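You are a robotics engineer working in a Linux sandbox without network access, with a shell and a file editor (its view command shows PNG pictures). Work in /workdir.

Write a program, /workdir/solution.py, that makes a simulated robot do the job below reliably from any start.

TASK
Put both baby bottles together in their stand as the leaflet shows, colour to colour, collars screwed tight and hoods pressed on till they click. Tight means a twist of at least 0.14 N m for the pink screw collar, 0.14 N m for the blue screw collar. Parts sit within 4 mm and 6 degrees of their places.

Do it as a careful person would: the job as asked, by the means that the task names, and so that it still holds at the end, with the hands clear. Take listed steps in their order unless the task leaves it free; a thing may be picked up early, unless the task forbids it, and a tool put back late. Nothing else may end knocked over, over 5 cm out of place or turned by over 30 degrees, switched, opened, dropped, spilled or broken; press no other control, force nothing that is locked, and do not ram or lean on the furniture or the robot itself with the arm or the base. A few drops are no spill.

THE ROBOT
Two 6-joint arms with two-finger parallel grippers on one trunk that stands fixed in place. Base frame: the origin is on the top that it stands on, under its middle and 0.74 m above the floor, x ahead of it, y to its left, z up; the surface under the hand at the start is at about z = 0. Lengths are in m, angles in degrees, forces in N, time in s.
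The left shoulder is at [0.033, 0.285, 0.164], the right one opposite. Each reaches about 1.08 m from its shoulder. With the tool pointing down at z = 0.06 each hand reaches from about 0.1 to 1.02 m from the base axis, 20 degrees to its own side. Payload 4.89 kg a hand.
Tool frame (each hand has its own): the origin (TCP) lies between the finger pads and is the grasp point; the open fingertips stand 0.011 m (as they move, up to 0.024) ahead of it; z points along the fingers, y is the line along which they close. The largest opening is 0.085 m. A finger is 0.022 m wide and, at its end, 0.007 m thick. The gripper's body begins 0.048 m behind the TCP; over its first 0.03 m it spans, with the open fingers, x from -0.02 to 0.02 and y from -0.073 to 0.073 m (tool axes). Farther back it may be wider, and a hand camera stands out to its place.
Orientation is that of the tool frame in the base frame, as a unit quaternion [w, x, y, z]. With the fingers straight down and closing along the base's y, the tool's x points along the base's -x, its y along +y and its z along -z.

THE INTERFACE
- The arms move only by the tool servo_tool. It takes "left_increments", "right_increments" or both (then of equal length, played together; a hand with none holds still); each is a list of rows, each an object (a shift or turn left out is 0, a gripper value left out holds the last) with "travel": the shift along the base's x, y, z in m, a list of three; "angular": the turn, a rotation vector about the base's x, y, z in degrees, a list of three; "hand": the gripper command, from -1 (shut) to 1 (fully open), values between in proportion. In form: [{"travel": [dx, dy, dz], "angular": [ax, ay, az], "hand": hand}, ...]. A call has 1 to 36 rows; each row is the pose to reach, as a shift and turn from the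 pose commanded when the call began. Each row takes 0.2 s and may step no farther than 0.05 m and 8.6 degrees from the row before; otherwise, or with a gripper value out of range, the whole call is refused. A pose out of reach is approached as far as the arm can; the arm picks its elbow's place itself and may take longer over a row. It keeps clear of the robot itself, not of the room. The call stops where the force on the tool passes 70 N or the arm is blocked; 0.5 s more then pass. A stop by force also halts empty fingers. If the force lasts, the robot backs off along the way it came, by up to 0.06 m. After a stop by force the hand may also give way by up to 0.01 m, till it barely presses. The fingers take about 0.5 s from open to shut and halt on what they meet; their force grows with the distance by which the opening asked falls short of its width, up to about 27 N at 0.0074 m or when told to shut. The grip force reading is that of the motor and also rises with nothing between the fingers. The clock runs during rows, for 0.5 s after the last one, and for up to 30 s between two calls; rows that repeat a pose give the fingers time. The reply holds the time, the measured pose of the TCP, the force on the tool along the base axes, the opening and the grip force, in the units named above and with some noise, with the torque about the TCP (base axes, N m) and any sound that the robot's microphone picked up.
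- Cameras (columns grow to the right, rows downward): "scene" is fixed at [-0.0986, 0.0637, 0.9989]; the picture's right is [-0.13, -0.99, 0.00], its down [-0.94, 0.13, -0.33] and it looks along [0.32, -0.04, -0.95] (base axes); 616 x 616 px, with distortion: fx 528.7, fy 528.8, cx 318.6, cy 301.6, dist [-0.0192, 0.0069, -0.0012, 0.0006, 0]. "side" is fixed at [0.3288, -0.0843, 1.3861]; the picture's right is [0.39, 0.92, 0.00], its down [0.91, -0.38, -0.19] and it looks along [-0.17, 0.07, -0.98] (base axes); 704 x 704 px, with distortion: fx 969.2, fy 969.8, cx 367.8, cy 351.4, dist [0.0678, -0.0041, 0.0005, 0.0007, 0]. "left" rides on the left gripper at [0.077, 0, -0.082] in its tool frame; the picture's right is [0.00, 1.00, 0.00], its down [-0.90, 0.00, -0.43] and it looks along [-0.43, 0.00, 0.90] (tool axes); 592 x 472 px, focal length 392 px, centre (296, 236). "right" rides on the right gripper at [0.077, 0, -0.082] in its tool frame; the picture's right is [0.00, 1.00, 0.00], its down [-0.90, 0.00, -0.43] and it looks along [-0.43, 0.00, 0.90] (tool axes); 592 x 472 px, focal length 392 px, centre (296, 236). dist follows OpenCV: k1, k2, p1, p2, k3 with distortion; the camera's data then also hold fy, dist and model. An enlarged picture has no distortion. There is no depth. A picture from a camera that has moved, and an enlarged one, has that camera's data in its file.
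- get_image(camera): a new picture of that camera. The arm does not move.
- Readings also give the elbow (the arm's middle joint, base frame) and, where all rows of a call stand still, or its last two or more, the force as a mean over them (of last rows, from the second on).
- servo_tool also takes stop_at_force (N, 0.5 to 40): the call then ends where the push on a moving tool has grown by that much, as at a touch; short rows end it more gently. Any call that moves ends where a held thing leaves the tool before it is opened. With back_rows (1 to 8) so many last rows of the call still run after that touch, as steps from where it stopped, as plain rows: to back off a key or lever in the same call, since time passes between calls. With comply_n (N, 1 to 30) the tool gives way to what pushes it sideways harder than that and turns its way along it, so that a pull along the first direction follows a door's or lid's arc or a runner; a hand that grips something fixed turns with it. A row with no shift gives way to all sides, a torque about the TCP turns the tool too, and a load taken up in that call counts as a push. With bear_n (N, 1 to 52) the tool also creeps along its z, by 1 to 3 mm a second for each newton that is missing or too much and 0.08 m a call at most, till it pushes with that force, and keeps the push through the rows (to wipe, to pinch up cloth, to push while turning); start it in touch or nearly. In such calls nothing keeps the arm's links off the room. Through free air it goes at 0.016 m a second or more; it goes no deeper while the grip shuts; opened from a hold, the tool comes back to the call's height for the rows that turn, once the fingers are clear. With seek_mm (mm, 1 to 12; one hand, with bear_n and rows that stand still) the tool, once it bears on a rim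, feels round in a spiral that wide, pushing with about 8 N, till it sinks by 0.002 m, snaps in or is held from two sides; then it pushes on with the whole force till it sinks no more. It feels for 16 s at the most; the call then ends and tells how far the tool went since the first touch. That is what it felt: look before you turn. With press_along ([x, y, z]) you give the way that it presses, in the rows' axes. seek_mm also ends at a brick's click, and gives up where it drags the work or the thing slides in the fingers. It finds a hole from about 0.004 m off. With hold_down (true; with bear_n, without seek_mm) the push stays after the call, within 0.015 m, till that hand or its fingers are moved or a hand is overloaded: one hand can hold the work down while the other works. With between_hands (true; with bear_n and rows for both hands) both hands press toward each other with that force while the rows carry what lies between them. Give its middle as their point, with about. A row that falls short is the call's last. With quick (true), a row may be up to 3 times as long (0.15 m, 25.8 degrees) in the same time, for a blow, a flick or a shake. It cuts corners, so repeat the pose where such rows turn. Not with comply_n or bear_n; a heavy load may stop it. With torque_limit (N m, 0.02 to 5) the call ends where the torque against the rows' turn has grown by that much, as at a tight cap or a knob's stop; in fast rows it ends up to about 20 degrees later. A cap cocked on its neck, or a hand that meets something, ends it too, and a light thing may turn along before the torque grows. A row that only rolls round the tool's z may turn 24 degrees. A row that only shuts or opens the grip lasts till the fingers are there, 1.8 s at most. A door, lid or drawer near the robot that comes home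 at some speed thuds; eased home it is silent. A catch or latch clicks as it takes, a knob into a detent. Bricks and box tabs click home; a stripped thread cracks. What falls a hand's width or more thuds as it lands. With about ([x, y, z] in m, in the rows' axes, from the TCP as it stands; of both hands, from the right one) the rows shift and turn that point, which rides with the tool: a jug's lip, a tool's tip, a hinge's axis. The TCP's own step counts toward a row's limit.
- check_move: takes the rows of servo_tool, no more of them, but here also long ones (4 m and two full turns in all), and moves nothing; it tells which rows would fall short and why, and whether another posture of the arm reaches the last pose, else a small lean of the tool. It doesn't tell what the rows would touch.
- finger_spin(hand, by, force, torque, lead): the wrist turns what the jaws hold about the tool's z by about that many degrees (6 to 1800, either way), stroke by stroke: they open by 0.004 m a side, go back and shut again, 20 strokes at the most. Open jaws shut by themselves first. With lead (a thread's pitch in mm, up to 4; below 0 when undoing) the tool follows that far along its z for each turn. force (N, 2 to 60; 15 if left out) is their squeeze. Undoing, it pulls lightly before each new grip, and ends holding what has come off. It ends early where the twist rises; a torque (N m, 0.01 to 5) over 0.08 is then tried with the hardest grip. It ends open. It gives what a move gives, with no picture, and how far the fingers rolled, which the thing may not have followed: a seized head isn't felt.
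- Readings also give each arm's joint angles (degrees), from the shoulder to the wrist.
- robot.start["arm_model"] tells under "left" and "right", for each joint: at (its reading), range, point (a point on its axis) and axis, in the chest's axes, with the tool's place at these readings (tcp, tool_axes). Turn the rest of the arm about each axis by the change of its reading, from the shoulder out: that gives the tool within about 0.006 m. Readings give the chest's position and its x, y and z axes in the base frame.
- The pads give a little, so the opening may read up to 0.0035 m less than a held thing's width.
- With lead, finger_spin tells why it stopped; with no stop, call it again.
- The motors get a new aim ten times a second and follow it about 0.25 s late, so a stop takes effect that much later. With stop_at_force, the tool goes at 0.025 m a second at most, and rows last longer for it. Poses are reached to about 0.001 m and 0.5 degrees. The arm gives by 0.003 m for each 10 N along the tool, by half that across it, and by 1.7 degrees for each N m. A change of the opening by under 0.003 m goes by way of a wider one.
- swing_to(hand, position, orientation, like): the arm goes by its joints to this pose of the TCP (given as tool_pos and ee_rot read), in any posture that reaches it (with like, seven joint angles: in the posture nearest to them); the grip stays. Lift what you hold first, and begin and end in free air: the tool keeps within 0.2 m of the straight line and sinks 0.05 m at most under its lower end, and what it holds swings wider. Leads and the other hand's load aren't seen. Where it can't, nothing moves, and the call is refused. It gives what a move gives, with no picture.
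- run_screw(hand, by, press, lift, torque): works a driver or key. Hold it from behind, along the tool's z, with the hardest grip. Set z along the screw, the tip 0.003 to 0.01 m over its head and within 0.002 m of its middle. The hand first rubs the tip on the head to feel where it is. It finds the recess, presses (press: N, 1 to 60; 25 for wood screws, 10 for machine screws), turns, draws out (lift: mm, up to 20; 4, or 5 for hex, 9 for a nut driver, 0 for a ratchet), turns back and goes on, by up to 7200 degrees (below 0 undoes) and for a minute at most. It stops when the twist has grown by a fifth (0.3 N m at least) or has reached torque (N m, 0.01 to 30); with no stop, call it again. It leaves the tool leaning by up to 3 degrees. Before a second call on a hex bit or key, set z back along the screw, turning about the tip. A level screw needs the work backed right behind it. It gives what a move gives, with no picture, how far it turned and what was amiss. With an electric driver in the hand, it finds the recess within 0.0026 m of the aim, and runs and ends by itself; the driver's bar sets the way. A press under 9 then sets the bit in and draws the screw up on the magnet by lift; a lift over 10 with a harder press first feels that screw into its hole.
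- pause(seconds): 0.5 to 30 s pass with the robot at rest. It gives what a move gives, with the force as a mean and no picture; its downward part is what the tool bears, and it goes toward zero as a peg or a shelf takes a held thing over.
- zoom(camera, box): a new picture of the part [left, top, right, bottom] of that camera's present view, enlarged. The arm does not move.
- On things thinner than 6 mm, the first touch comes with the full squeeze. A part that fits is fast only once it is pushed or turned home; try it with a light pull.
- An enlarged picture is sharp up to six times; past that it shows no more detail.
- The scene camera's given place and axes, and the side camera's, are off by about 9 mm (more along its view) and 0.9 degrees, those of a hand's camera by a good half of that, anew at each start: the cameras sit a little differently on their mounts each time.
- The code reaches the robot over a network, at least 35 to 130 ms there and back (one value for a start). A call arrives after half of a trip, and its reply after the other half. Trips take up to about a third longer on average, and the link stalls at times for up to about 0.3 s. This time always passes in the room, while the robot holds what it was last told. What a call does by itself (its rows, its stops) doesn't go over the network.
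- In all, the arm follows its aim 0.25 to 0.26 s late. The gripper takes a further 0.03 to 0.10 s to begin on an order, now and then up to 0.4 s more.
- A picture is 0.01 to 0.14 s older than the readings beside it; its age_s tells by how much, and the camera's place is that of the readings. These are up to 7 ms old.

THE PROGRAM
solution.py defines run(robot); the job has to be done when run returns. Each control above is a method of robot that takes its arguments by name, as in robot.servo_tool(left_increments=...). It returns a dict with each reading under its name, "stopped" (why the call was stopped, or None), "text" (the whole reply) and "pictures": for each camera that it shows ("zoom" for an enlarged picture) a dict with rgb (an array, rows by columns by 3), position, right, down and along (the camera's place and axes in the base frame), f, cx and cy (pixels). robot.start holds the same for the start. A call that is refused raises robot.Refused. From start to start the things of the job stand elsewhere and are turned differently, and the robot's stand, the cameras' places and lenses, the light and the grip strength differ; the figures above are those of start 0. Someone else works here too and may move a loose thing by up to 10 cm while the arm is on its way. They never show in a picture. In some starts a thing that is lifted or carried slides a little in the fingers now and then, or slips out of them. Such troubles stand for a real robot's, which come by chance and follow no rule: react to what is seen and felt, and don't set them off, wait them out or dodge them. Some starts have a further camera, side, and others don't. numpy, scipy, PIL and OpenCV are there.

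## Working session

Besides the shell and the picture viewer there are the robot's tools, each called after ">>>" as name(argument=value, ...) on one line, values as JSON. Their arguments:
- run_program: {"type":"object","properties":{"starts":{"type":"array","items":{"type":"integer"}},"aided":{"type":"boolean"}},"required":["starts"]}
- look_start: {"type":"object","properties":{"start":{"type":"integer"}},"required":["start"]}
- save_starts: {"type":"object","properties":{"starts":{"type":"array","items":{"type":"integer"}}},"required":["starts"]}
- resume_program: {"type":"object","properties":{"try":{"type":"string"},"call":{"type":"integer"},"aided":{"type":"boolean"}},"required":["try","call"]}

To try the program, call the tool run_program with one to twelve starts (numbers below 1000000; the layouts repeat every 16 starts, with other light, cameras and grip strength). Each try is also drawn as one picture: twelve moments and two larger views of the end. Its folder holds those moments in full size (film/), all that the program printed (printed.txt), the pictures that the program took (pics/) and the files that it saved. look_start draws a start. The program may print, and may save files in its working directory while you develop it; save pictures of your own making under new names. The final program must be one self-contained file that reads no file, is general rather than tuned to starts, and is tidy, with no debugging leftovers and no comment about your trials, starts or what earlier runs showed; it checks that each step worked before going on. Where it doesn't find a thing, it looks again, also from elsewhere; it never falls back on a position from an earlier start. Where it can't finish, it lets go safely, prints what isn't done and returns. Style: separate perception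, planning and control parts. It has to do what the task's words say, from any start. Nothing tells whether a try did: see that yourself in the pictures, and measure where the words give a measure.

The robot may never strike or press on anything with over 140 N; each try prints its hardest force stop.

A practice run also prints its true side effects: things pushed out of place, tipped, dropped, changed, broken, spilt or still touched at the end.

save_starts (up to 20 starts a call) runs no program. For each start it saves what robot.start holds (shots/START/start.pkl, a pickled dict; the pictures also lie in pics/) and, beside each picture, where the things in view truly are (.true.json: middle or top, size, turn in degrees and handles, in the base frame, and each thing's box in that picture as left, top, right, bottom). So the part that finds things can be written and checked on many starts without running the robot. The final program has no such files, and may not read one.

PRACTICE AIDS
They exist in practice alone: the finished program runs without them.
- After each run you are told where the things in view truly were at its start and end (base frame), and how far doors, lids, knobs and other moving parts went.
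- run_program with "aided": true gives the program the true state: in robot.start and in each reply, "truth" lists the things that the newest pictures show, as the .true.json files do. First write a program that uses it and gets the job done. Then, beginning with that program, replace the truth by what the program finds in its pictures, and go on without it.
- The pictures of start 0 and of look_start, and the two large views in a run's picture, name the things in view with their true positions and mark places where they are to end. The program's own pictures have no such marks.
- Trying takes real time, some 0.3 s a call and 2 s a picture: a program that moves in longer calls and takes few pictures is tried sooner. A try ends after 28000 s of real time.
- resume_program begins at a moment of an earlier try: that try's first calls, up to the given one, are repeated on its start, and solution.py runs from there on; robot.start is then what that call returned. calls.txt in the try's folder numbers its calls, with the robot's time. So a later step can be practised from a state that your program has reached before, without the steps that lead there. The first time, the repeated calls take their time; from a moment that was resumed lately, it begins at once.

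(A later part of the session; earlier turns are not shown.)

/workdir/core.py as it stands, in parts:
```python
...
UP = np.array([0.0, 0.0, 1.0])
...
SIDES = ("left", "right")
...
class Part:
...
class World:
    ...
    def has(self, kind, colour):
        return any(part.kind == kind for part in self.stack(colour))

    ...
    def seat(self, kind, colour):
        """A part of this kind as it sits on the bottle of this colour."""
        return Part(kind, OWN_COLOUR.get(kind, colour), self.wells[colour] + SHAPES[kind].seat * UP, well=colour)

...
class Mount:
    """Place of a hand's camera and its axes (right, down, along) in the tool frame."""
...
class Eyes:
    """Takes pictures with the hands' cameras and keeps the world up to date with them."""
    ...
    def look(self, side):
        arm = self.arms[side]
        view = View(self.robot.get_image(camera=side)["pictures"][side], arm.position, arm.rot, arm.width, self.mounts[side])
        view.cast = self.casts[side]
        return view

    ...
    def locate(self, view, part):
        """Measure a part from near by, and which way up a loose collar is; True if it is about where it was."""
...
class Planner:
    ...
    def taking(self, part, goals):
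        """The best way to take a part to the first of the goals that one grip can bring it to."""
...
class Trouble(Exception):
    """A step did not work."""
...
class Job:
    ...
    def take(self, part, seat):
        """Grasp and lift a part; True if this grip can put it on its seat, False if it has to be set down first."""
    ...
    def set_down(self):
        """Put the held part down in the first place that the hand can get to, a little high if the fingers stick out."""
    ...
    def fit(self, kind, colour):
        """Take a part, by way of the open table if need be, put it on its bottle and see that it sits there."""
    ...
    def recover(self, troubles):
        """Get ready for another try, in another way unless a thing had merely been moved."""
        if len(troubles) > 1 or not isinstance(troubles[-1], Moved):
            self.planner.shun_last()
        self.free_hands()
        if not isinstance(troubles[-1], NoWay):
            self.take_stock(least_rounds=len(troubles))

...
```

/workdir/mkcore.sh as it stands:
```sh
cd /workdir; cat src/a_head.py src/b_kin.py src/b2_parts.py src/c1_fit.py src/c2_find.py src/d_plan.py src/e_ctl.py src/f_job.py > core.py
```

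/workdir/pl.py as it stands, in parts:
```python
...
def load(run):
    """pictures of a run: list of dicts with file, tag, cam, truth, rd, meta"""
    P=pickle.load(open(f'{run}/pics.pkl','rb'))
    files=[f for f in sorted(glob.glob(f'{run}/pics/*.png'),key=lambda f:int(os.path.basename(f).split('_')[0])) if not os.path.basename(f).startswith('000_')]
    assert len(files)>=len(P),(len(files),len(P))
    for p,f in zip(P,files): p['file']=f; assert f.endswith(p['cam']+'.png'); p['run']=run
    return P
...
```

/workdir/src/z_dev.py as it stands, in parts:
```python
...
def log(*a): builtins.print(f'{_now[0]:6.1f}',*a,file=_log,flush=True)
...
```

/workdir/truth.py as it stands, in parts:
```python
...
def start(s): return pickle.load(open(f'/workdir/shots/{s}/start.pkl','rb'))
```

```bash
cd /workdir; cat mkres.py; cat src/z_dev.py; cat build.sh dev.sh; grep -h -E "DROPPED|GIVE|RECOV" runs/036_start{24,26,27,20,16,17,18}/log.txt | cut -c1-80 | paste -sd'|' | fold -w 4000
```

```text
"""usage: mkres.py RUN CALL [mountsrun] -> src/x15.py : resume wrapper with the state logged before that call"""
import sys,pickle,base64
from core import *
run,n=sys.argv[1],int(sys.argv[2])
P=[p for p in pickle.load(open(f'runs/{run}/pics.pkl','rb')) if p['state'] and p['n']<=n]
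S=P[-1]['state']; M={s:[p for p in P if p['cam']==s][-1]['state'] for s in SIDES}
parts=[a for i,a in enumerate(S['parts']) if not(S['load'] and S['load'][0]==i)]
D=dict(m={s:([x.tolist() for x in M[s]['mount']],M[s]['cast'].tolist()) for s in SIDES},wells={c:w.tolist() for c,w in S['wells'].items()},rack=S['rack'].tolist(),leaflet=S['leaflet'].tolist(),parts=[(k,c,f.tolist(),a.tolist(),w,bool(fl)) for k,c,f,a,w,fl in parts])
open('src/x15.py','w').write(f'''
_D={D!r}
def _eyes(E,robot,arms,world):
    E.robot,E.arms,E.world=robot,arms,world
    E.mounts={{s:Mount(*map(np.array,_D['m'][s][0])) for s in SIDES}}; E.casts={{s:np.array(_D['m'][s][1]) for s in SIDES}}
Eyes.__init__=_eyes
def _survey(J):
    W=J.world; W.wells={{c:np.array(w) for c,w in _D['wells'].items()}}; W.rack=np.array(_D['rack']); W.leaflet=np.array(_D['leaflet'])
    W.parts=[Part(k,c,np.array(f),np.array(a),w,fl) for k,c,f,a,w,fl in _D['parts']]
    J.tight={{p.well for p in W.parts if p.kind=='collar' and p.well and p.foot[2]<0.123}}; J.clicked={{p.well for p in W.parts if p.kind=='hood' and p.well}}
    J.recover([Trouble('resumed')])
Job.survey=_survey
''')


import builtins,pickle,copy,sys,traceback,time as _time
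np.set_printoptions(precision=4,suppress=True,linewidth=200)
_log=open('log.txt','w')
_now=[0.0]
def log(*a): builtins.print(f'{_now[0]:6.1f}',*a,file=_log,flush=True)
def _kind(n): return next((v for a,v in {'baby':'bottle','vent':'vent','teat':'teat','collar':'collar','hood':'hood'}.items() if a in n),None)
def mm(x): return np.round(np.asarray(x)*1000,1)
class Spy:
    """dev: records calls, notes things that jump"""
    def __init__(s,robot): s.r=robot; s.start=robot.start; s.pics=[]; s.truth=list(robot.start.get('truth',[])); s.rd=dict(robot.start); s.n=0; s.tag=None; s.job=None
    def __getattr__(s,name):
        if name=='Refused': return s.r.Refused
        f=getattr(s.r,name)
        def g(**k):
            r=f(**k); s.n+=1
            if 't' in r: _now[0]=r['t']; s.rd.update(r)
            extra=[l for l in r['text'].split('\n') if not l.startswith(('left_','right_','chest','t:','left joints','right joints','head pan'))]
            if name in('servo_tool','pause') and any(extra) and not all(('as much as was asked' in l or 'torque grew' in l or 'so far' in l) for l in extra): log('  #',s.n,' / '.join(l for l in extra if 'as much as was asked' not in l)[:200])
            if 'truth' in r: s.merge(r['truth'])
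            if r['pictures']:
                fr=sys._getframe(1); names=[]
                while fr and len(names)<6: names.append(fr.f_code.co_name); fr=fr.f_back
                J=s.job; cam=k.get('camera')
                state=dict(mount=(J.eyes.mounts[cam].place,J.eyes.mounts[cam].axes),cast=J.eyes.casts[cam],wells=dict(J.world.wells),rack=J.world.rack,leaflet=J.world.leaflet,parts=[(p.kind,p.colour,p.foot.copy(),p.axis.copy(),p.well,p.fallen) for p in J.world.parts],load=J.load and (J.world.parts.index(J.load.part),J.load.grip.foot,J.load.grip.axis)) if cam in SIDES else None
                s.pics.append(dict(n=s.n,t=_now[0],tag='survey' if 'get_bearings' in names or 'look_round' in names else names[1:4],cam=cam,state=state,meta={c:{a:b for a,b in p.items() if a!='rgb'} for c,p in r['pictures'].items()},truth=[dict(t) for t in s.truth],rd={a:b for a,b in s.rd.items() if a.startswith(('left_','right_'))}))
                pickle.dump(s.pics,open('pics.pkl','wb'))
            return r
        return g
    def merge(s,T):
        free=list(range(len(s.truth)))
        pairs=sorted((np.linalg.norm(np.subtract(t['centre'],s.truth[i]['centre'])),j,i) for j,t in enumerate(T) for i in free if s.truth[i]['name']==t['name'])
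        done=set()
        for d,j,i in pairs:
            if j in done or i not in free: continue
            t=T[j]
            twins=sum(o['name']==t['name'] for o in s.truth)
            if d>0.03 and twins<2 and _kind(t['name']) in('vent','teat'): continue
            near2=min(np.linalg.norm(np.subtract(t['centre'],s.rd[h+'_tool_pos'])) for h in SIDES)
            if d>0.004 and near2>0.075: log('  JUMP',s.n,t['name'],s.truth[i]['centre'],'->',t['centre'],'tilt',t['tilt'],'hand dist %.2f'%near2)
            s.truth[i]=t; done.add(j); free.remove(i)
        s.truth+= [t for j,t in enumerate(T) if j not in done]
    def err(s,part):
        c=part.foot+part.axis*part.shape.height/2
        T=[t for t in s.truth if _kind(t['name'])==part.kind and (part.colour not in COLOURS or part.colour in t['name'])]
        if not T: return ''
        t=min(T,key=lambda t:np.linalg.norm(c-t['centre'])); return f"err {mm(c-t['centre'])} tilt {np.degrees(np.arccos(part.axis[2].clip(-1,1))):.1f}({t['tilt']})"
def wrap(owner,name,after=None,before=None):
    f=owner[name] if isinstance(owner,dict) else getattr(owner,name)
    def g(*a,**k):
        if before: before(*a,**k)
        r=f(*a,**k)
        if after: after(r,*a,**k)
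        return r
    if isinstance(owner,dict): owner[name]=g
    else: setattr(owner,name,g)
_run=run
def run(robot):
    spy=Spy(robot); t0=_time.time(); G=globals(); last={'p':np.zeros(3)}
    wrap(Job,'__init__',lambda r,J,_:setattr(spy,'job',J))
    wrap(G,'fit_part',lambda r,*a,**k:last.update(s=r,best=max(last.get('best',0),r.score)))
    def sc(): return '%.2f/%.2f'%(last['s'].score,last['s'].seen)
    Trouble.__init__=lambda self,m:(Exception.__init__(self,m),log('TROUBLE',spy.n,m))[0]
    wrap(G,'calibrate',lambda r,*a:log('calibrate misfit %.2f'%r[2]))
    wrap(Eyes,'take_stock',lambda r,E,V,*a,**k:log('stock',r,len(V),[(p.name+'*'*p.fallen+'^'*bool(p.well),spy.err(p)) for p in E.world.parts if p.fallen or not spy.err(p) or np.abs(np.array(spy.err(p)[5:].split(']')[0].split(),float)).max()>3.5][:4] if spy.truth else [(p.name,mm(p.middle)) for p in E.world.parts if p.fallen],len(E.world.parts)))
    wrap(Eyes,'locate',lambda r,E,v,p:log('   locate',len(spy.pics)-1,p.name,r,sc(),mm(p.foot),spy.err(p)))
    wrap(Eyes,'in_hand',lambda r,E,v,p,g:log('   hand',len(spy.pics)-1,'%.2f'%last['best'],None if r is None else mm(r.foot-g.foot),spy.err(p),'w',mm(v.opening)),lambda *a:last.update(best=0))
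    wrap(Eyes,'target',lambda r,E,v,c:log('   target %.2f/%.2f'%(r.score,r.seen),mm(r.foot-(E.world.stack(c)[-1].foot if len(E.world.stack(c))>1 else E.world.wells[c]))[:2]))
    wrap(Planner,'taking',lambda r,W,p,g:W is spy.job.planner and log('TAKE',spy.n,p.name+'*'*p.fallen,mm(p.middle),*((r.side,'to',r.goal.well or ('lying' if r.goal.fallen else 'upright'),mm(r.goal.middle[:2]),'lean %.0f tool %.0f merit %.1f'%(np.degrees(np.arctan2(-r.grip.axis[0],-r.grip.axis[2])),np.degrees(np.arccos(-r.rot[2,2].clip(-1,1))),1000*r.merit)) if r else ())))
    wrap(Planner,'screwing',lambda r,W,c:log('SCREW',spy.n,c,*((r.side,r.position,r.rot[:,2],np.degrees([r.start,r.end]),'merit %.1f'%(1000*r.merit)) if r else ())))
    wrap(World,'move_stand',None,lambda W,w:log('STAND MOVED',mm(w['pink']-W.wells['pink']),mm(w['blue']-W.wells['blue'])))
    wrap(Job,'slide_home',lambda r,J,p,rot:log('  home',r,mm(J.load.arm.position-p),J.load.arm.sounds),lambda J,p,rot:last.update(p=p))
    wrap(Arm,'line',lambda r,A,*a,**k:k.get('stop_at_force') in(4,14,30) and log('   lower',k['stop_at_force'],mm(A.position-last['p']),not r,A.read('wrist_force')))
    wrap(Arm,'roll',lambda r,A,ang,pace,tr,**k:k and (r[1] or pace==1) and log('   roll %.0f'%np.degrees(last.update(tot=last.get('tot',0)+r[0]) or last['tot']),r[1],pace,A.read('torque'),A.read('wrist_force')) or (k and not(r[1] or pace==1) and last.update(tot=last.get('tot',0)+r[0])))
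    wrap(Job,'screw',None,lambda *a:last.update(tot=0))
    CALLS=[]
    wrap(Arm,'play',lambda r,A,rows,**k:CALLS.append(dict(n=spy.n,side=A.side,last=rows[-1],rows=len(rows),opt=k,stopped=r['stopped'],text=r['text'],aim0=last['aim0'],aim=A.aim,pos={h:np.array(r[h+'_tool_pos']) for h in SIDES},rot=A.rot,by=sys._getframe(2).f_code.co_name)),lambda A,*a,**k:last.update(aim0=A.aim.copy()))
    def shots(J):
        for c in ('scene','side'):
            try: spy.get_image(camera=c)
            except Exception: pass
    wrap(Job,'free_hands',None,shots)
    def traced(f):
        def g(*a,**k):
            try: return f(*a,**k)
            except Trouble: raise
            except Exception: log('FAILED',traceback.format_exc()[-900:]); raise
        return g
    Job.assemble=traced(Job.assemble); Job.survey=traced(Job.survey)
    try: _run(spy)
    except Exception as e:
        log('FAILED',traceback.format_exc()[-900:]); builtins.print('FAILED',repr(e)[:200])
    pickle.dump(CALLS,open('calls.pkl','wb'))
    log('real',_time.time()-t0,'cpu',_time.process_time())
#!/bin/bash
# usage: build.sh files...  -> solution.py
cd /workdir; cat "$@" > solution.py; python3 -m py_compile solution.py
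cd /workdir; sh mkcore.sh; ./build.sh core.py src/z_dev.py
  92.8 RECOVERED bottle 1| 121.4 DROPPED blue bottle 7 [ 201.8 -117.9  158.1]| 944.7 GIVE UP bottle| 996.8 DROPPED yellow teat 2 [-16.1 199.6 302.6]|1356.0 GIVE UP teat|1378.8 DROPPED pink collar 2 [193.3  23.1 222.2]|1587.4 RECOVERED collar 1|1641.2 DROPPED pink hood 6 [ 229.4 -186.   128.2]|1800.2 RECOVERED hood 1| 152.6 RECOVERED bottle 1| 183.9 DROPPED blue bottle 1 [206.9 -48.7 286.5]| 313.9 RECOVERED bottle 2| 364.7 DROPPED green vent 10 [ 122.1 -112.9  263.7]| 466.7 RECOVERED vent 1| 493.1 DROPPED yellow teat 4 [ 71.9 161.2 170. ]| 577.0 RECOVERED teat 1| 604.0 DROPPED pink collar 7 [159.7  -5.3 238.3]| 966.4 GIVE UP collar|1014.3 DROPPED pink hood 3 [170.9 -37.9 235.9]|1100.1 RECOVERED hood 1|  96.4 RECOVERED bottle 1| 123.7 DROPPED blue bottle 8 [197.7 -77.4 159.2]| 776.0 GIVE UP bottle| 822.7 DROPPED yellow teat 6 [235.1 -23.5 239. ]|1047.7 RECOVERED teat 1|1073.8 DROPPED blue collar 5 [199.6 -69.6 242. ]|1237.0 RECOVERED collar 1|1865.9 GIVE UP hood|  92.0 RECOVERED bottle 1| 119.5 DROPPED blue bottle 1 [171.   41.5 271.5]| 244.4 RECOVERED bottle 1| 270.3 DROPPED green vent 17 [150.7 -61.6 259.3]| 367.9 RECOVERED vent 1| 397.0 DROPPED yellow teat 16 [159.1 -70.6 240.5]|1203.4 GIVE UP teat|1252.2 DROPPED pink collar 5 [179.7  52.1 238.6]|1818.8 RECOVERED collar 2|1842.8 DROPPED pink hood 4 [203.8 -89.1 192.9]|2042.5 RECOVERED hood 1|  99.1 RECOVERED bottle 1| 129.0 DROPPED blue bottle 7 [135.4 -95.4 155.1]| 951.1 GIVE UP bottle|1000.7 DROPPED yellow teat 0 [ 35.1 112.7 196.6]|1093.7 RECOVERED teat 1|1142.3 DROPPED blue collar 3 [  58.8 -121.4  161.3]|1350.6 RECOVERED collar 1|1400.2 DROPPED pink hood 7 [142.2  20.4 242. ]|2230.9 GIVE UP hood|  99.6 RECOVERED bottle 1| 127.9 DROPPED pink bottle 1 [229.2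 -95.6 177.7]| 216.9 RECOVERED bottle 1| 240.4 DROPPED green vent 5 [209.6   9.2 261.7]| 433.2 RECOVERED vent 2| 457.8 DROPPED yellow teat 3 [113.3 168.7 150.5]| 546.5 RECOVERED teat 1| 571.7 DROPPED blue collar 5 [ 100.7 -109.4  217.2]| 603.3 RECOVERED collar 1| 651.0 DROPPED pink hood 1 [  87.4 -112.1  200.3]| 684.1 RECOVERED hood 1|  94.2 RECOVERED bottle 1| 121.0 DROPPED blue bottle 3 [190.6 -73.1 239.3]| 262.7 RECOVERED bottle 1| 283.3 DROPPED green vent 2 [319.6 120.2 263.3]| 412.5 RECOVERED vent 1| 441.9 DROPPED yellow teat 12 [ 164.5 -119.3  239.5]|1264.9 GIVE UP teat|1315.9 DROPPED blue collar 3 [  93.5 -130.   183.4]|1526.2 RECOVERED collar 1|1574.9 DROPPED blue hood 1 [ 179.8 -173.7  210. ]|1842.9 RECOVERED hood 1
```

```bash
cd /workdir; for s in 16 17 18 20 22 24 26 27; do echo "$s: $(grep -A1 DROPPED runs/036_start$s/log.txt | grep -v '^--' | paste - - | awk '{print $3,$4,"@"$(NF-1)}' | paste -sd';') | $(grep -E 'GIVE' runs/036_start$s/log.txt | awk '{print $4}' | paste -sd' ')"; done; sed -n '60,64p' runs/036_start24/calls.txt | cut -c1-150; grep -n "stock" runs/036_start16/log.txt runs/036_start18/log.txt | cut -c1-260
```

```text
16: blue bottle @70;yellow teat @331;blue collar @382;pink hood @456 | bottle hood
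17: pink bottle @65;green vent @117;yellow teat @211;blue collar @261;pink hood @293 | 
18: blue bottle @60;green vent @127;yellow teat @199;blue collar @459;blue hood @533 | teat
20: blue bottle @62;green vent @129;yellow teat @186;pink collar @446;pink hood @622 | teat
22: pink bottle @62;green vent @114;yellow teat @256;pink collar @304;pink hood @385 | vent hood
24: blue bottle @60;yellow teat @320;pink collar @411;pink hood @486 | bottle teat
26: blue bottle @85;green vent @160;yellow teat @220;pink collar @268;pink hood @434 | collar
27: blue bottle @64;yellow teat @302;blue collar @388 | bottle hood
60 121.4 s servo_tool
61 121.5 s get_image
62 121.6 s get_image
63 122.9 s servo_tool
64 123.9 s servo_tool
runs/036_start16/log.txt:3:  55.8 stock True 6 [] 10
runs/036_start16/log.txt:22: 159.4 stock False 6 [] 9
runs/036_start16/log.txt:23: 217.6 stock False 12 [] 9
runs/036_start16/log.txt:24: 287.5 stock False 18 [] 9
runs/036_start16/log.txt:31: 334.3 stock False 20 [] 9
runs/036_start16/log.txt:33: 396.4 stock False 6 [] 9
runs/036_start16/log.txt:34: 450.3 stock False 12 [] 9
runs/036_start16/log.txt:35: 520.1 stock False 18 [] 9
runs/036_start16/log.txt:42: 566.8 stock False 20 [] 9
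runs/036_start16/log.txt:44: 657.5 stock False 12 [] 9
runs/036_start16/log.txt:45: 727.4 stock False 18 [] 9
runs/036_start16/log.txt:52: 774.1 stock False 20 [] 9
runs/036_start16/log.txt:54: 904.4 stock False 18 [] 9
runs/036_start16/log.txt:61: 951.1 stock False 20 [] 9
runs/036_start16/log.txt:70:1034.6 stock False 6 [] 9
runs/036_start16/log.txt:71:1093.7 stock True 12 [('blue bottle*', 'err [ 167.2 -104.3  -36.7] tilt 49.1(0)')] 10
runs/036_start16/log.txt:82:1175.4 stock False 6 [] 9
runs/036_start16/log.txt:83:1233.8 stock False 12 [] 9
runs/036_start16/log.txt:84:1303.7 stock False 18 [] 9
runs/036_start16/log.txt:91:1350.6 stock False 20 [] 9
runs/036_start16/log.txt:103:1433.3 stock False 6 [('blue bottle*', 'err [ 0.6 -0.1  0.4] tilt 90.7(90)')] 9
runs/036_start16/log.txt:104:1491.6 stock False 12 [('blue bottle*', 'err [-0.  -0.3  0.8] tilt 89.3(90)')] 9
runs/036_start16/log.txt:105:1561.5 stock False 18 [('blue bottle*', 'err [-0.  -0.3  0.8] tilt 89.3(90)')] 9
runs/036_start16/log.txt:112:1608.4 stock False 20 [('blue bottle*', 'err [-0.  -0.3  0.8] tilt 89.3(90)')] 9
runs/036_start16/log.txt:114:1670.8 stock False 6 [('blue bottle*', 'err [0.  0.2 0.7] tilt 89.4(90)')] 9
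runs/036_start16/log.txt:115:1729.0 stock False 12 [('blue bottle*', 'err [-0.1 -0.4  1. ] tilt 89.1(90)')] 9
runs/036_start16/log.txt:116:1799.0 stock False 18 [('blue bottle*', 'err [-0.1 -0.4  1. ] tilt 89.1(90)')] 9
runs/036_start16/log.txt:123:1845.7 stock False 20 [('blue bottle*', 'err [-0.1 -0.4  1. ] tilt 89.1(90)')] 9
runs/036_start16/log.txt:125:1936.6 stock False 12 [('blue bottle*', 'err [ 0.6 -0.2  0.3] tilt 90.7(90)')] 9
runs/036_start16/log.txt:126:2006.6 stock False 18 [('blue bottle*', 'err [ 0.6 -0.2  0.3] tilt 90.7(90)')] 9
runs/036_start16/log.txt:133:2053.3 stock False 20 [('blue bottle*', 'err [ 0.6 -0.2  0.3] tilt 90.7(90)')] 9
runs/036_start16/log.txt:135:2184.2 stock False 18 [('blue bottle*', 'err [ 0.6 -0.9  0.4] tilt 89.7(90)')] 9
runs/036_start16/log.txt:142:2230.9 stock False 20 [('blue bottle*', 'err [ 0.6 -0.9  0.4] tilt 89.7(90)')] 9
runs/036_start18/log.txt:3:  56.8 stock True 6 [] 10
runs/036_start18/log.txt:21: 153.7 stock True 6 [('blue bottle*', 'err [ 0.3 -0.9  2. ] tilt 89.1(90)')] 10
runs/036_start18/log.txt:45: 315.0 stock True 6 [('green vent*', 'err [-0.7 -0.4  1. ] tilt 76.3(76)')] 10
runs/036_start18/log.txt:75: 474.2 stock False 6 [] 9
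runs/036_start18/log.txt:76: 521.4 stock False 12 [] 9
runs/036_start18/log.txt:77: 591.9 stock False 18 [] 9
runs/036_start18/log.txt:84: 638.9 stock False 20 [] 9
runs/036_start18/log.txt:86: 701.9 stock False 6 [] 9
runs/036_start18/log.txt:87: 758.3 stock False 12 [] 9
runs/036_start18/log.txt:88: 829.0 stock False 18 [] 9
runs/036_start18/log.txt:95: 876.0 stock False 20 [] 9
runs/036_start18/log.txt:97: 967.8 stock False 12 [] 9
runs/036_start18/log.txt:98:1038.3 stock False 18 [] 9
runs/036_start18/log.txt:105:1085.3 stock False 20 [] 9
runs/036_start18/log.txt:107:1217.9 stock False 18 [] 9
runs/036_start18/log.txt:114:1264.9 stock False 20 [] 9
runs/036_start18/log.txt:124:1349.6 stock False 6 [] 9
runs/036_start18/log.txt:125:1408.5 stock False 12 [] 9
runs/036_start18/log.txt:126:1479.1 stock False 18 [] 9
runs/036_start18/log.txt:133:1526.2 stock False 20 [] 9
runs/036_start18/log.txt:145:1607.7 stock False 6 [('blue hood*', 'err [-0.1 -0.9 -0.3] tilt 95.8(97)')] 9
runs/036_start18/log.txt:146:1666.2 stock False 12 [('blue hood*', 'err [ 0.1 -1.1 -0.3] tilt 95.8(97)')] 9
runs/036_start18/log.txt:147:1736.9 stock False 18 [('blue hood*', 'err [ 0.1 -1.1 -0.3] tilt 95.9(97)')] 9
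runs/036_start18/log.txt:154:1783.9 stock False 20 [('blue hood*', 'err [ 0.1 -1.3 -0.3] tilt 96.0(97)')] 9
```

```bash
cd /workdir; cat > mkres2.py <<'EOF'
"""usage: mkres2.py RUN:CALL:KIND:COLOUR ... -> src/x17.py : resume wrapper that recovers that one part and ends"""
import sys,pickle
from core import *
TABLE=[]
for a in sys.argv[1:]:
    run,n,kind,colour=a.split(':'); n=int(n)
    P=[p for p in pickle.load(open(f'runs/{run}/pics.pkl','rb')) if p['state'] and p['n']<=n]
    S=P[-1]['state']; M={s:[p for p in P if p['cam']==s][-1]['state'] for s in SIDES}
    parts=[a for i,a in enumerate(S['parts']) if not(S['load'] and S['load'][0]==i)]
    t=float([l for l in open(f'runs/{run}/calls.txt') if l.split()[0]==str(n)][0].split()[1])
    TABLE.append(dict(t=t,kind=kind,colour=colour,m={s:([x.tolist() for x in M[s]['mount']],M[s]['cast'].tolist()) for s in SIDES},wells={c:w.tolist() for c,w in S['wells'].items()},rack=S['rack'].tolist(),leaflet=S['leaflet'].tolist(),parts=[(k,c,f.tolist(),a.tolist(),w,bool(fl)) for k,c,f,a,w,fl in parts]))
open('src/x17.py','w').write(f'''
_T={TABLE!r}
_D={{}}
def _eyes(E,robot,arms,world):
    _D.update(min(_T,key=lambda d:abs(d['t']-robot.start['t']))); log('case',_D['t'],robot.start['t'],_D['kind'])
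    E.robot,E.arms,E.world=robot,arms,world
    E.mounts={{s:Mount(*map(np.array,_D['m'][s][0])) for s in SIDES}}; E.casts={{s:np.array(_D['m'][s][1]) for s in SIDES}}
Eyes.__init__=_eyes
def _survey(J):
    W=J.world; W.wells={{c:np.array(w) for c,w in _D['wells'].items()}}; W.rack=np.array(_D['rack']); W.leaflet=np.array(_D['leaflet'])
    W.parts=[Part(k,c,np.array(f),np.array(a),w,fl) for k,c,f,a,w,fl in _D['parts']]
    J.recover([Trouble('resumed')])
Job.survey=_survey
ST=dict(tries=0,done=False)
def step(J,k,c):
    ST['tries']+=1
    if ST['tries']>3: log('GIVE UP',k); ST['done']=True; return
    if k in('bottle','vent'):
        if not J.world.has(k,c): J.fit(k,c)
    else:
        loose=J.world.loose(k,c)
        if len(loose)<1+(k=='teat'): raise Trouble('not found '+k)
        part=min(loose,key=lambda p:(not p.fallen,-p.foot[2]))
        for _ in range(4):
            if not part.fallen and part.foot[2]<0.01 and J.planner.taking(part,[J.world.seat(k,c)]): break
            J.take(part,J.world.seat(k,c)); arm=J.load.arm; J.set_down()
            if not J.eyes.locate(J.eyes.look(arm.side),part): raise Trouble('harness: not where it was put')
    log('RECOVERED',k,ST['tries']); ST['done']=True
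Job.open_steps=lambda J:[] if ST['done'] else [('it',partial(step,J,_D['kind'],_D['colour']))]
_stock=Job.take_stock
Job.take_stock=lambda J,views=(),least_rounds=1:_stock(J,views,1)
''')
EOF
sed -n '1,20p' runs/036_start22/log.txt | grep -E "TAKE" | cut -c1-140;  grep -E "TAKE" runs/036_start22/log.txt | sed -n '4,6p' | cut -c1-140
python3 mkres2.py 036_start16:70:bottle:blue 036_start24:60:bottle:blue 036_start18:199:teat:pink 036_start22:114:vent:pink 036_start22:385:hood:pink 036_start26:268:collar:pink 036_start27:64:bottle:blue && ./build.sh core.py src/z_dev.py src/x17.py
```

```text
  56.6 TAKE 30 blue bottle [186.  184.4  61. ] left to blue [ 169.  -115.2] lean -0 tool 0 merit 18.0
  97.0 TAKE 49 pink bottle [ 353.5 -211.7   61. ] right to pink [187.2  -0.6] lean -0 tool 0 merit 18.5
 216.2 TAKE 101 green vent [318.5 132.6  58. ] left to pink [187.2  -0.6] lean -0 tool 0 merit 17.7
 270.7 TAKE 134 green vent* [351.3   5.4  14.8]
 333.6 TAKE 154 green vent* [351.2   5.4  14.6]
```

>>> resume_program(try="036_start24", call=60, aided=true)

```text
start 24: the program ran to its end; ended at 215 s after 44 calls; force stops 0; side effects: none; picture: runs/037_start24/film.png
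truly, at the start (base frame, m): bottle stand middle [0.201, -0.061, 0.018], turned -90.0 degrees; pink baby bottle middle [0.266, -0.248, 0.061], turned -95.0 degrees; green vent tube middle [0.276, 0.181, 0.058], turned -70.0 degrees; bottle teat middle [-0.016, 0.268, 0.024], turned -66.0 degrees; blue baby bottle middle [0.098, 0.079, 0.061], turned -111.0 degrees; green vent tube middle [0.302, 0.109, 0.058], turned -70.0 degrees; bottle teat middle [0.164, 0.302, 0.024], turned -76.0 degrees; pink screw collar middle [0.118, 0.17, 0.013], turned -95.0 degrees; pink bottle hood middle [0.156, -0.316, 0.026], turned -89.0 degrees; blue screw collar middle [0.019, -0.262, 0.013], turned -84.0 degrees; blue bottle hood middle [0.387, -0.249, 0.026], turned -90.0 degrees; leaflet middle [0.482, 0.054, 0.133], turned -84.0 degrees; draining rack middle [0.289, 0.145, 0.039], turned -70.0 degrees
truly, at the end (base frame, m): bottle stand middle [0.201, -0.061, 0.018], turned -90.0 degrees; pink baby bottle middle [0.202, -0.002, 0.071], turned -35.0 degrees; green vent tube middle [0.276, 0.181, 0.058], turned -70.0 degrees; bottle teat middle [-0.016, 0.268, 0.024], turned -66.0 degrees; blue baby bottle middle [0.202, -0.118, 0.071], turned -122.0 degrees; green vent tube middle [0.302, 0.109, 0.058], turned -70.0 degrees; bottle teat middle [0.164, 0.302, 0.024], turned -76.0 degrees; pink screw collar middle [0.118, 0.17, 0.013], turned -95.0 degrees; pink bottle hood middle [0.156, -0.316, 0.026], turned -89.0 degrees; blue screw collar middle [0.019, -0.262, 0.013], turned -84.0 degrees; blue bottle hood middle [0.387, -0.249, 0.026], turned -90.0 degrees; draining rack middle [0.289, 0.145, 0.039], turned -70.0 degrees; leaflet middle [0.482, 0.054, 0.133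], turned -84.0 degrees
```

>>> resume_program(try="036_start22", call=114, aided=true)

```text
start 22: the program ran to its end; ended at 384 s after 68 calls; force stops 0; side effects: none; picture: runs/038_start22/film.png
truly, at the start (base frame, m): bottle stand middle [0.178, -0.058, 0.018], turned -99.0 degrees; pink baby bottle middle [0.353, -0.211, 0.061], turned -103.0 degrees; green vent tube middle [0.303, 0.207, 0.058], turned -78.0 degrees; bottle teat middle [-0.005, 0.266, 0.024], turned -61.0 degrees; blue baby bottle middle [0.186, 0.184, 0.061], turned -129.0 degrees; green vent tube middle [0.318, 0.132, 0.058], turned -78.0 degrees; bottle teat middle [0.21, 0.276, 0.024], turned -105.0 degrees; pink screw collar middle [0.055, 0.099, 0.013], turned -111.0 degrees; pink bottle hood middle [0.098, -0.257, 0.026], turned -107.0 degrees; blue screw collar middle [0.031, -0.098, 0.013], turned -101.0 degrees; blue bottle hood middle [0.248, -0.281, 0.026], turned -63.0 degrees; leaflet middle [0.478, 0.085, 0.133], turned -90.0 degrees; draining rack middle [0.311, 0.17, 0.039], turned -78.0 degrees
truly, at the end (base frame, m): bottle stand middle [0.178, -0.058, 0.018], turned -99.0 degrees; pink baby bottle middle [0.187, 0.0, 0.071], turned 18.0 degrees; green vent tube middle [0.303, 0.207, 0.058], turned -78.0 degrees; bottle teat middle [-0.005, 0.266, 0.024], turned -61.0 degrees; blue baby bottle middle [0.17, -0.115, 0.071], turned -158.0 degrees; green vent tube middle [0.186, 0.0, 0.106], turned 164.0 degrees; bottle teat middle [0.21, 0.276, 0.024], turned -105.0 degrees; pink screw collar middle [0.055, 0.099, 0.013], turned -111.0 degrees; pink bottle hood middle [0.098, -0.257, 0.026], turned -107.0 degrees; blue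 screw collar middle [0.031, -0.098, 0.013], turned -101.0 degrees; blue bottle hood middle [0.248, -0.281, 0.026], turned -63.0 degrees; draining rack middle [0.311, 0.17, 0.039], turned -78.0 degrees; leaflet middle [0.479, 0.085, 0.133], turned -90.0 degrees
```

>>> resume_program(try="036_start16", call=70, aided=true)

```text
start 16: the program ran to its end; ended at 224 s after 46 calls; force stops 0; side effects: none; picture: runs/039_start16/film.png
truly, at the start (base frame, m): bottle stand middle [0.138, -0.039, 0.018], turned -92.0 degrees; pink baby bottle middle [0.231, -0.214, 0.061], turned -66.0 degrees; green vent tube middle [0.267, 0.249, 0.058], turned -98.0 degrees; bottle teat middle [0.009, 0.212, 0.024], turned -121.0 degrees; blue baby bottle middle [0.259, 0.091, 0.061], turned -78.0 degrees; green vent tube middle [0.256, 0.174, 0.058], turned -98.0 degrees; bottle teat middle [0.085, 0.199, 0.024], turned -88.0 degrees; pink screw collar middle [0.1, 0.121, 0.013], turned -85.0 degrees; pink bottle hood middle [0.113, -0.205, 0.026], turned -116.0 degrees; blue screw collar middle [0.006, -0.166, 0.013], turned -107.0 degrees; blue bottle hood middle [0.329, -0.222, 0.026], turned -83.0 degrees; leaflet middle [0.439, 0.058, 0.133], turned -84.0 degrees; draining rack middle [0.261, 0.212, 0.039], turned -98.0 degrees
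truly, at the end (base frame, m): bottle stand middle [0.138, -0.039, 0.018], turned -92.0 degrees; pink baby bottle middle [0.14, 0.02, 0.071], turned -55.0 degrees; green vent tube middle [0.267, 0.249, 0.058], turned -98.0 degrees; bottle teat middle [0.009, 0.212, 0.024], turned -121.0 degrees; blue baby bottle middle [0.136, -0.097, 0.071], turned -54.0 degrees; green vent tube middle [0.256, 0.174, 0.058], turned -98.0 degrees; bottle teat middle [0.085, 0.199, 0.024], turned -88.0 degrees; pink screw collar middle [0.1, 0.121, 0.013], turned -85.0 degrees; pink bottle hood middle [0.113, -0.205, 0.026], turned -116.0 degrees; blue screw collar middle [0.006, -0.166, 0.013], turned -107.0 degrees; blue bottle hood middle [0.329, -0.222, 0.026], turned -83.0 degrees; draining rack middle [0.261, 0.212, 0.039], turned -98.0 degrees; leaflet middle [0.439, 0.058, 0.133], turned -84.0 degrees
```

```bash
cd /workdir; for r in 037_start24 038_start22 039_start16; do echo == $r; cut -c1-170 runs/$r/log.txt; done
```

```text
== 037_start24
   0.0 case 121.4 121.4 bottle
   0.0 TROUBLE 0 resumed
 152.5 stock True 6 [] 10
 152.5 TAKE 20 blue bottle [177.2 -70.5  97. ] right to blue [ 201.7 -118.5] lean -0 tool 0 merit 19.8
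 186.3    locate 8 blue bottle True 0.50/1.00 [177.2 -70.7  36. ] err [0.2 0.3 0. ] tilt 0.0(0)
 187.6    locate 9 blue bottle True 0.54/1.00 [177.3 -70.7  36. ] err [0.3 0.3 0. ] tilt 0.0(0)
 196.0    hand 10 0.79 [0.4 0.  0.9] err [ 0.3  0.  -0.7] tilt 0.5(0) w 57.1
 197.7    hand 11 0.66 [ 0.2 -0.1  0.2] err [ 0.8  0.4 -1. ] tilt 0.6(0) w 57.1
 197.7    target 0.95/0.66 [-0.   0.6]
 204.8    lower 4 [ 0.5 -0.2 -0.4] True [-0.7 -0.5  0.1]
 204.8   home True [ 0.5 -0.2 -0.4] 
 207.9    locate 12 blue bottle True 0.54/0.75 [ 202.  -118.4    9.7] err [-0.  -0.4 -0.3] tilt 0.0(0)
 207.9 RECOVERED bottle 1
 215.2 real 181.5318992137909 cpu 54.720602022
== 038_start22
   0.0 case 239.5 239.5 vent
   0.0 TROUBLE 0 resumed
 270.4 stock True 6 [('green vent*', 'err [-0.3  0.  -0.2] tilt 75.8(75)')] 10
 270.4 TAKE 20 green vent* [350.7   5.   14.8]
 270.4 TAKE 20 green vent* [350.7   5.   14.8] right to lying [ 356.8 -240. ] lean 80 tool 4 merit 17.9
 270.4 TAKE 20 green vent* [350.7   5.   14.8]
 270.4 TAKE 20 green vent* [350.7   5.   14.8] right to lying [ 356.8 -240. ] lean 80 tool 4 merit 17.9
 305.2    locate 8 green vent True 0.92/1.00 [325.  -25.9   4.2] err [ 0.1  0.3 -0.4] tilt 75.6(75)
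 306.6    locate 9 green vent True 0.88/0.76 [325.1 -25.8   4. ] err [ 0.2  0.3 -0.4] tilt 75.4(75)
 316.3    hand 10 0.74 [-0.5 -0.2 -0.5] err [ 1.1  0.2 -0.6] tilt 75.4(76) w 8.7
 326.5    lower 4 [ 337.4 -240.6   27.5] True [0.4 0.5 0.8]
 329.7 TAKE 34 green vent* [ 356.8 -240.    14.8] right to pink [187.2  -0.6] lean 40 tool 35 merit 12.0
 337.6    locate 11 green vent True 0.46/0.89 [ 318.5 -243.7    4.2] err [ 2.9 -0.2 -0.4] tilt 75.6(76)
 337.6 TAKE 37 green vent* [ 358.9 -248.2   14.6] right to pink [187.2  -0.6] lean 40 tool 36 merit 12.0
 344.4    locate 12 green vent True 0.89/0.86 [ 315.1 -242.7    4. ] err [-0.6  0.2 -0.3] tilt 75.2(76)
 346.2    locate 13 green vent True 0.74/0.88 [ 314.5 -242.7    5.2] err [-1.   0.2  0.1] tilt 76.4(76)
 352.5    hand 14 0.75 [-0.3 -0.5  2.6] err [-0.2  0.1 -1.6] tilt 76.0(76) w 16.7
 356.5    hand 15 0.83 [-0.1  0.3 -0.8] err [ 0.2  0.4 -0. ] tilt 0.0(0) w 16.7
 356.5    target 0.00/0.00 [0. 0.]
 357.6    hand 16 0.82 [ 0.1  0.1 -0.1] err [0.7 0.1 0.4] tilt 0.7(0) w 16.7
 357.6    target 0.00/0.00 [0. 0.]
 358.8    hand 17 0.84 [-0.1 -0.   0.1] err [-0.1 -0.2 -0.2] tilt 0.1(0) w 16.7
 358.8    target 0.00/0.00 [0. 0.]
 360.9    hand 18 0.85 [-0.2  0.   0.4] err [ 0.7  0.2 -0.8] tilt 39.2(39) w 16.7
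 360.9    target 0.99/0.61 [-0.   0.4]
 371.8    lower 4 [-0.8  0.6  0. ] True [0.1 0.6 1.1]
 371.8   home True [-0.8  0.6  0. ] 
 375.8    locate 19 green vent True 0.86/0.57 [185.5  -0.3  64.7] err [-0.5 -0.3  0.7] tilt 0.0(0)
 375.8 RECOVERED vent 1
 383.7 real 265.4929265975952 cpu 70.779490976
== 039_start16
   0.0 case 129.0 129.0 bottle
   0.0 TROUBLE 0 resumed
 159.2 stock True 6 [] 10
 159.2 TAKE 20 blue bottle [155.6 -78.9  97. ] right to blue [135.8 -96.5] lean -0 tool 0 merit 19.8
 192.7    locate 8 blue bottle True 0.59/1.00 [155.6 -78.3  36. ] err [-0.4 -0.3  0. ] tilt 0.0(0)
 195.1    locate 9 blue bottle True 0.59/1.00 [155.4 -78.5  36. ] err [-0.6 -0.5  0. ] tilt 0.0(0)
 203.7    hand 10 0.71 [-0.6  0.2  0.8] err [-0.7  0.1 -0.4] tilt 0.7(0) w 56.3
 205.3    hand 11 0.65 [-0.1  0.1  0.3] err [-0.5 -0.  -0.9] tilt 0.3(0) w 56.3
 205.3    target 0.99/0.66 [-0.  -0.4]
 212.5    lower 4 [ 0.4  0.3 -0.4] True [0.3 0.5 0. ]
 212.5   home True [ 0.4  0.3 -0.4] 
 216.5    locate 12 blue bottle True 0.40/0.75 [136.5 -96.9   9.7] err [ 0.5  0.1 -0.3] tilt 0.0(0)
 216.5 RECOVERED bottle 1
 223.8 real 204.09753465652466 cpu 56.063334144
```

```bash
cd /workdir; sh mkcore.sh; cp core.py solution.py; cp core.py sol_v40.py; rm -rf src_v40; cp -r src src_v40; python3 -m py_compile solution.py; grep -n -E "open\(|pickle|truth|import " solution.py; awk 'length>125' solution.py | wc -l
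```

```text
2:import itertools
3:from dataclasses import dataclass, field, replace
4:from functools import partial
6:import cv2
7:import numpy as np
8:from scipy import ndimage
9:from scipy.optimize import least_squares, linear_sum_assignment
10:from scipy.spatial.transform import Rotation
0
```

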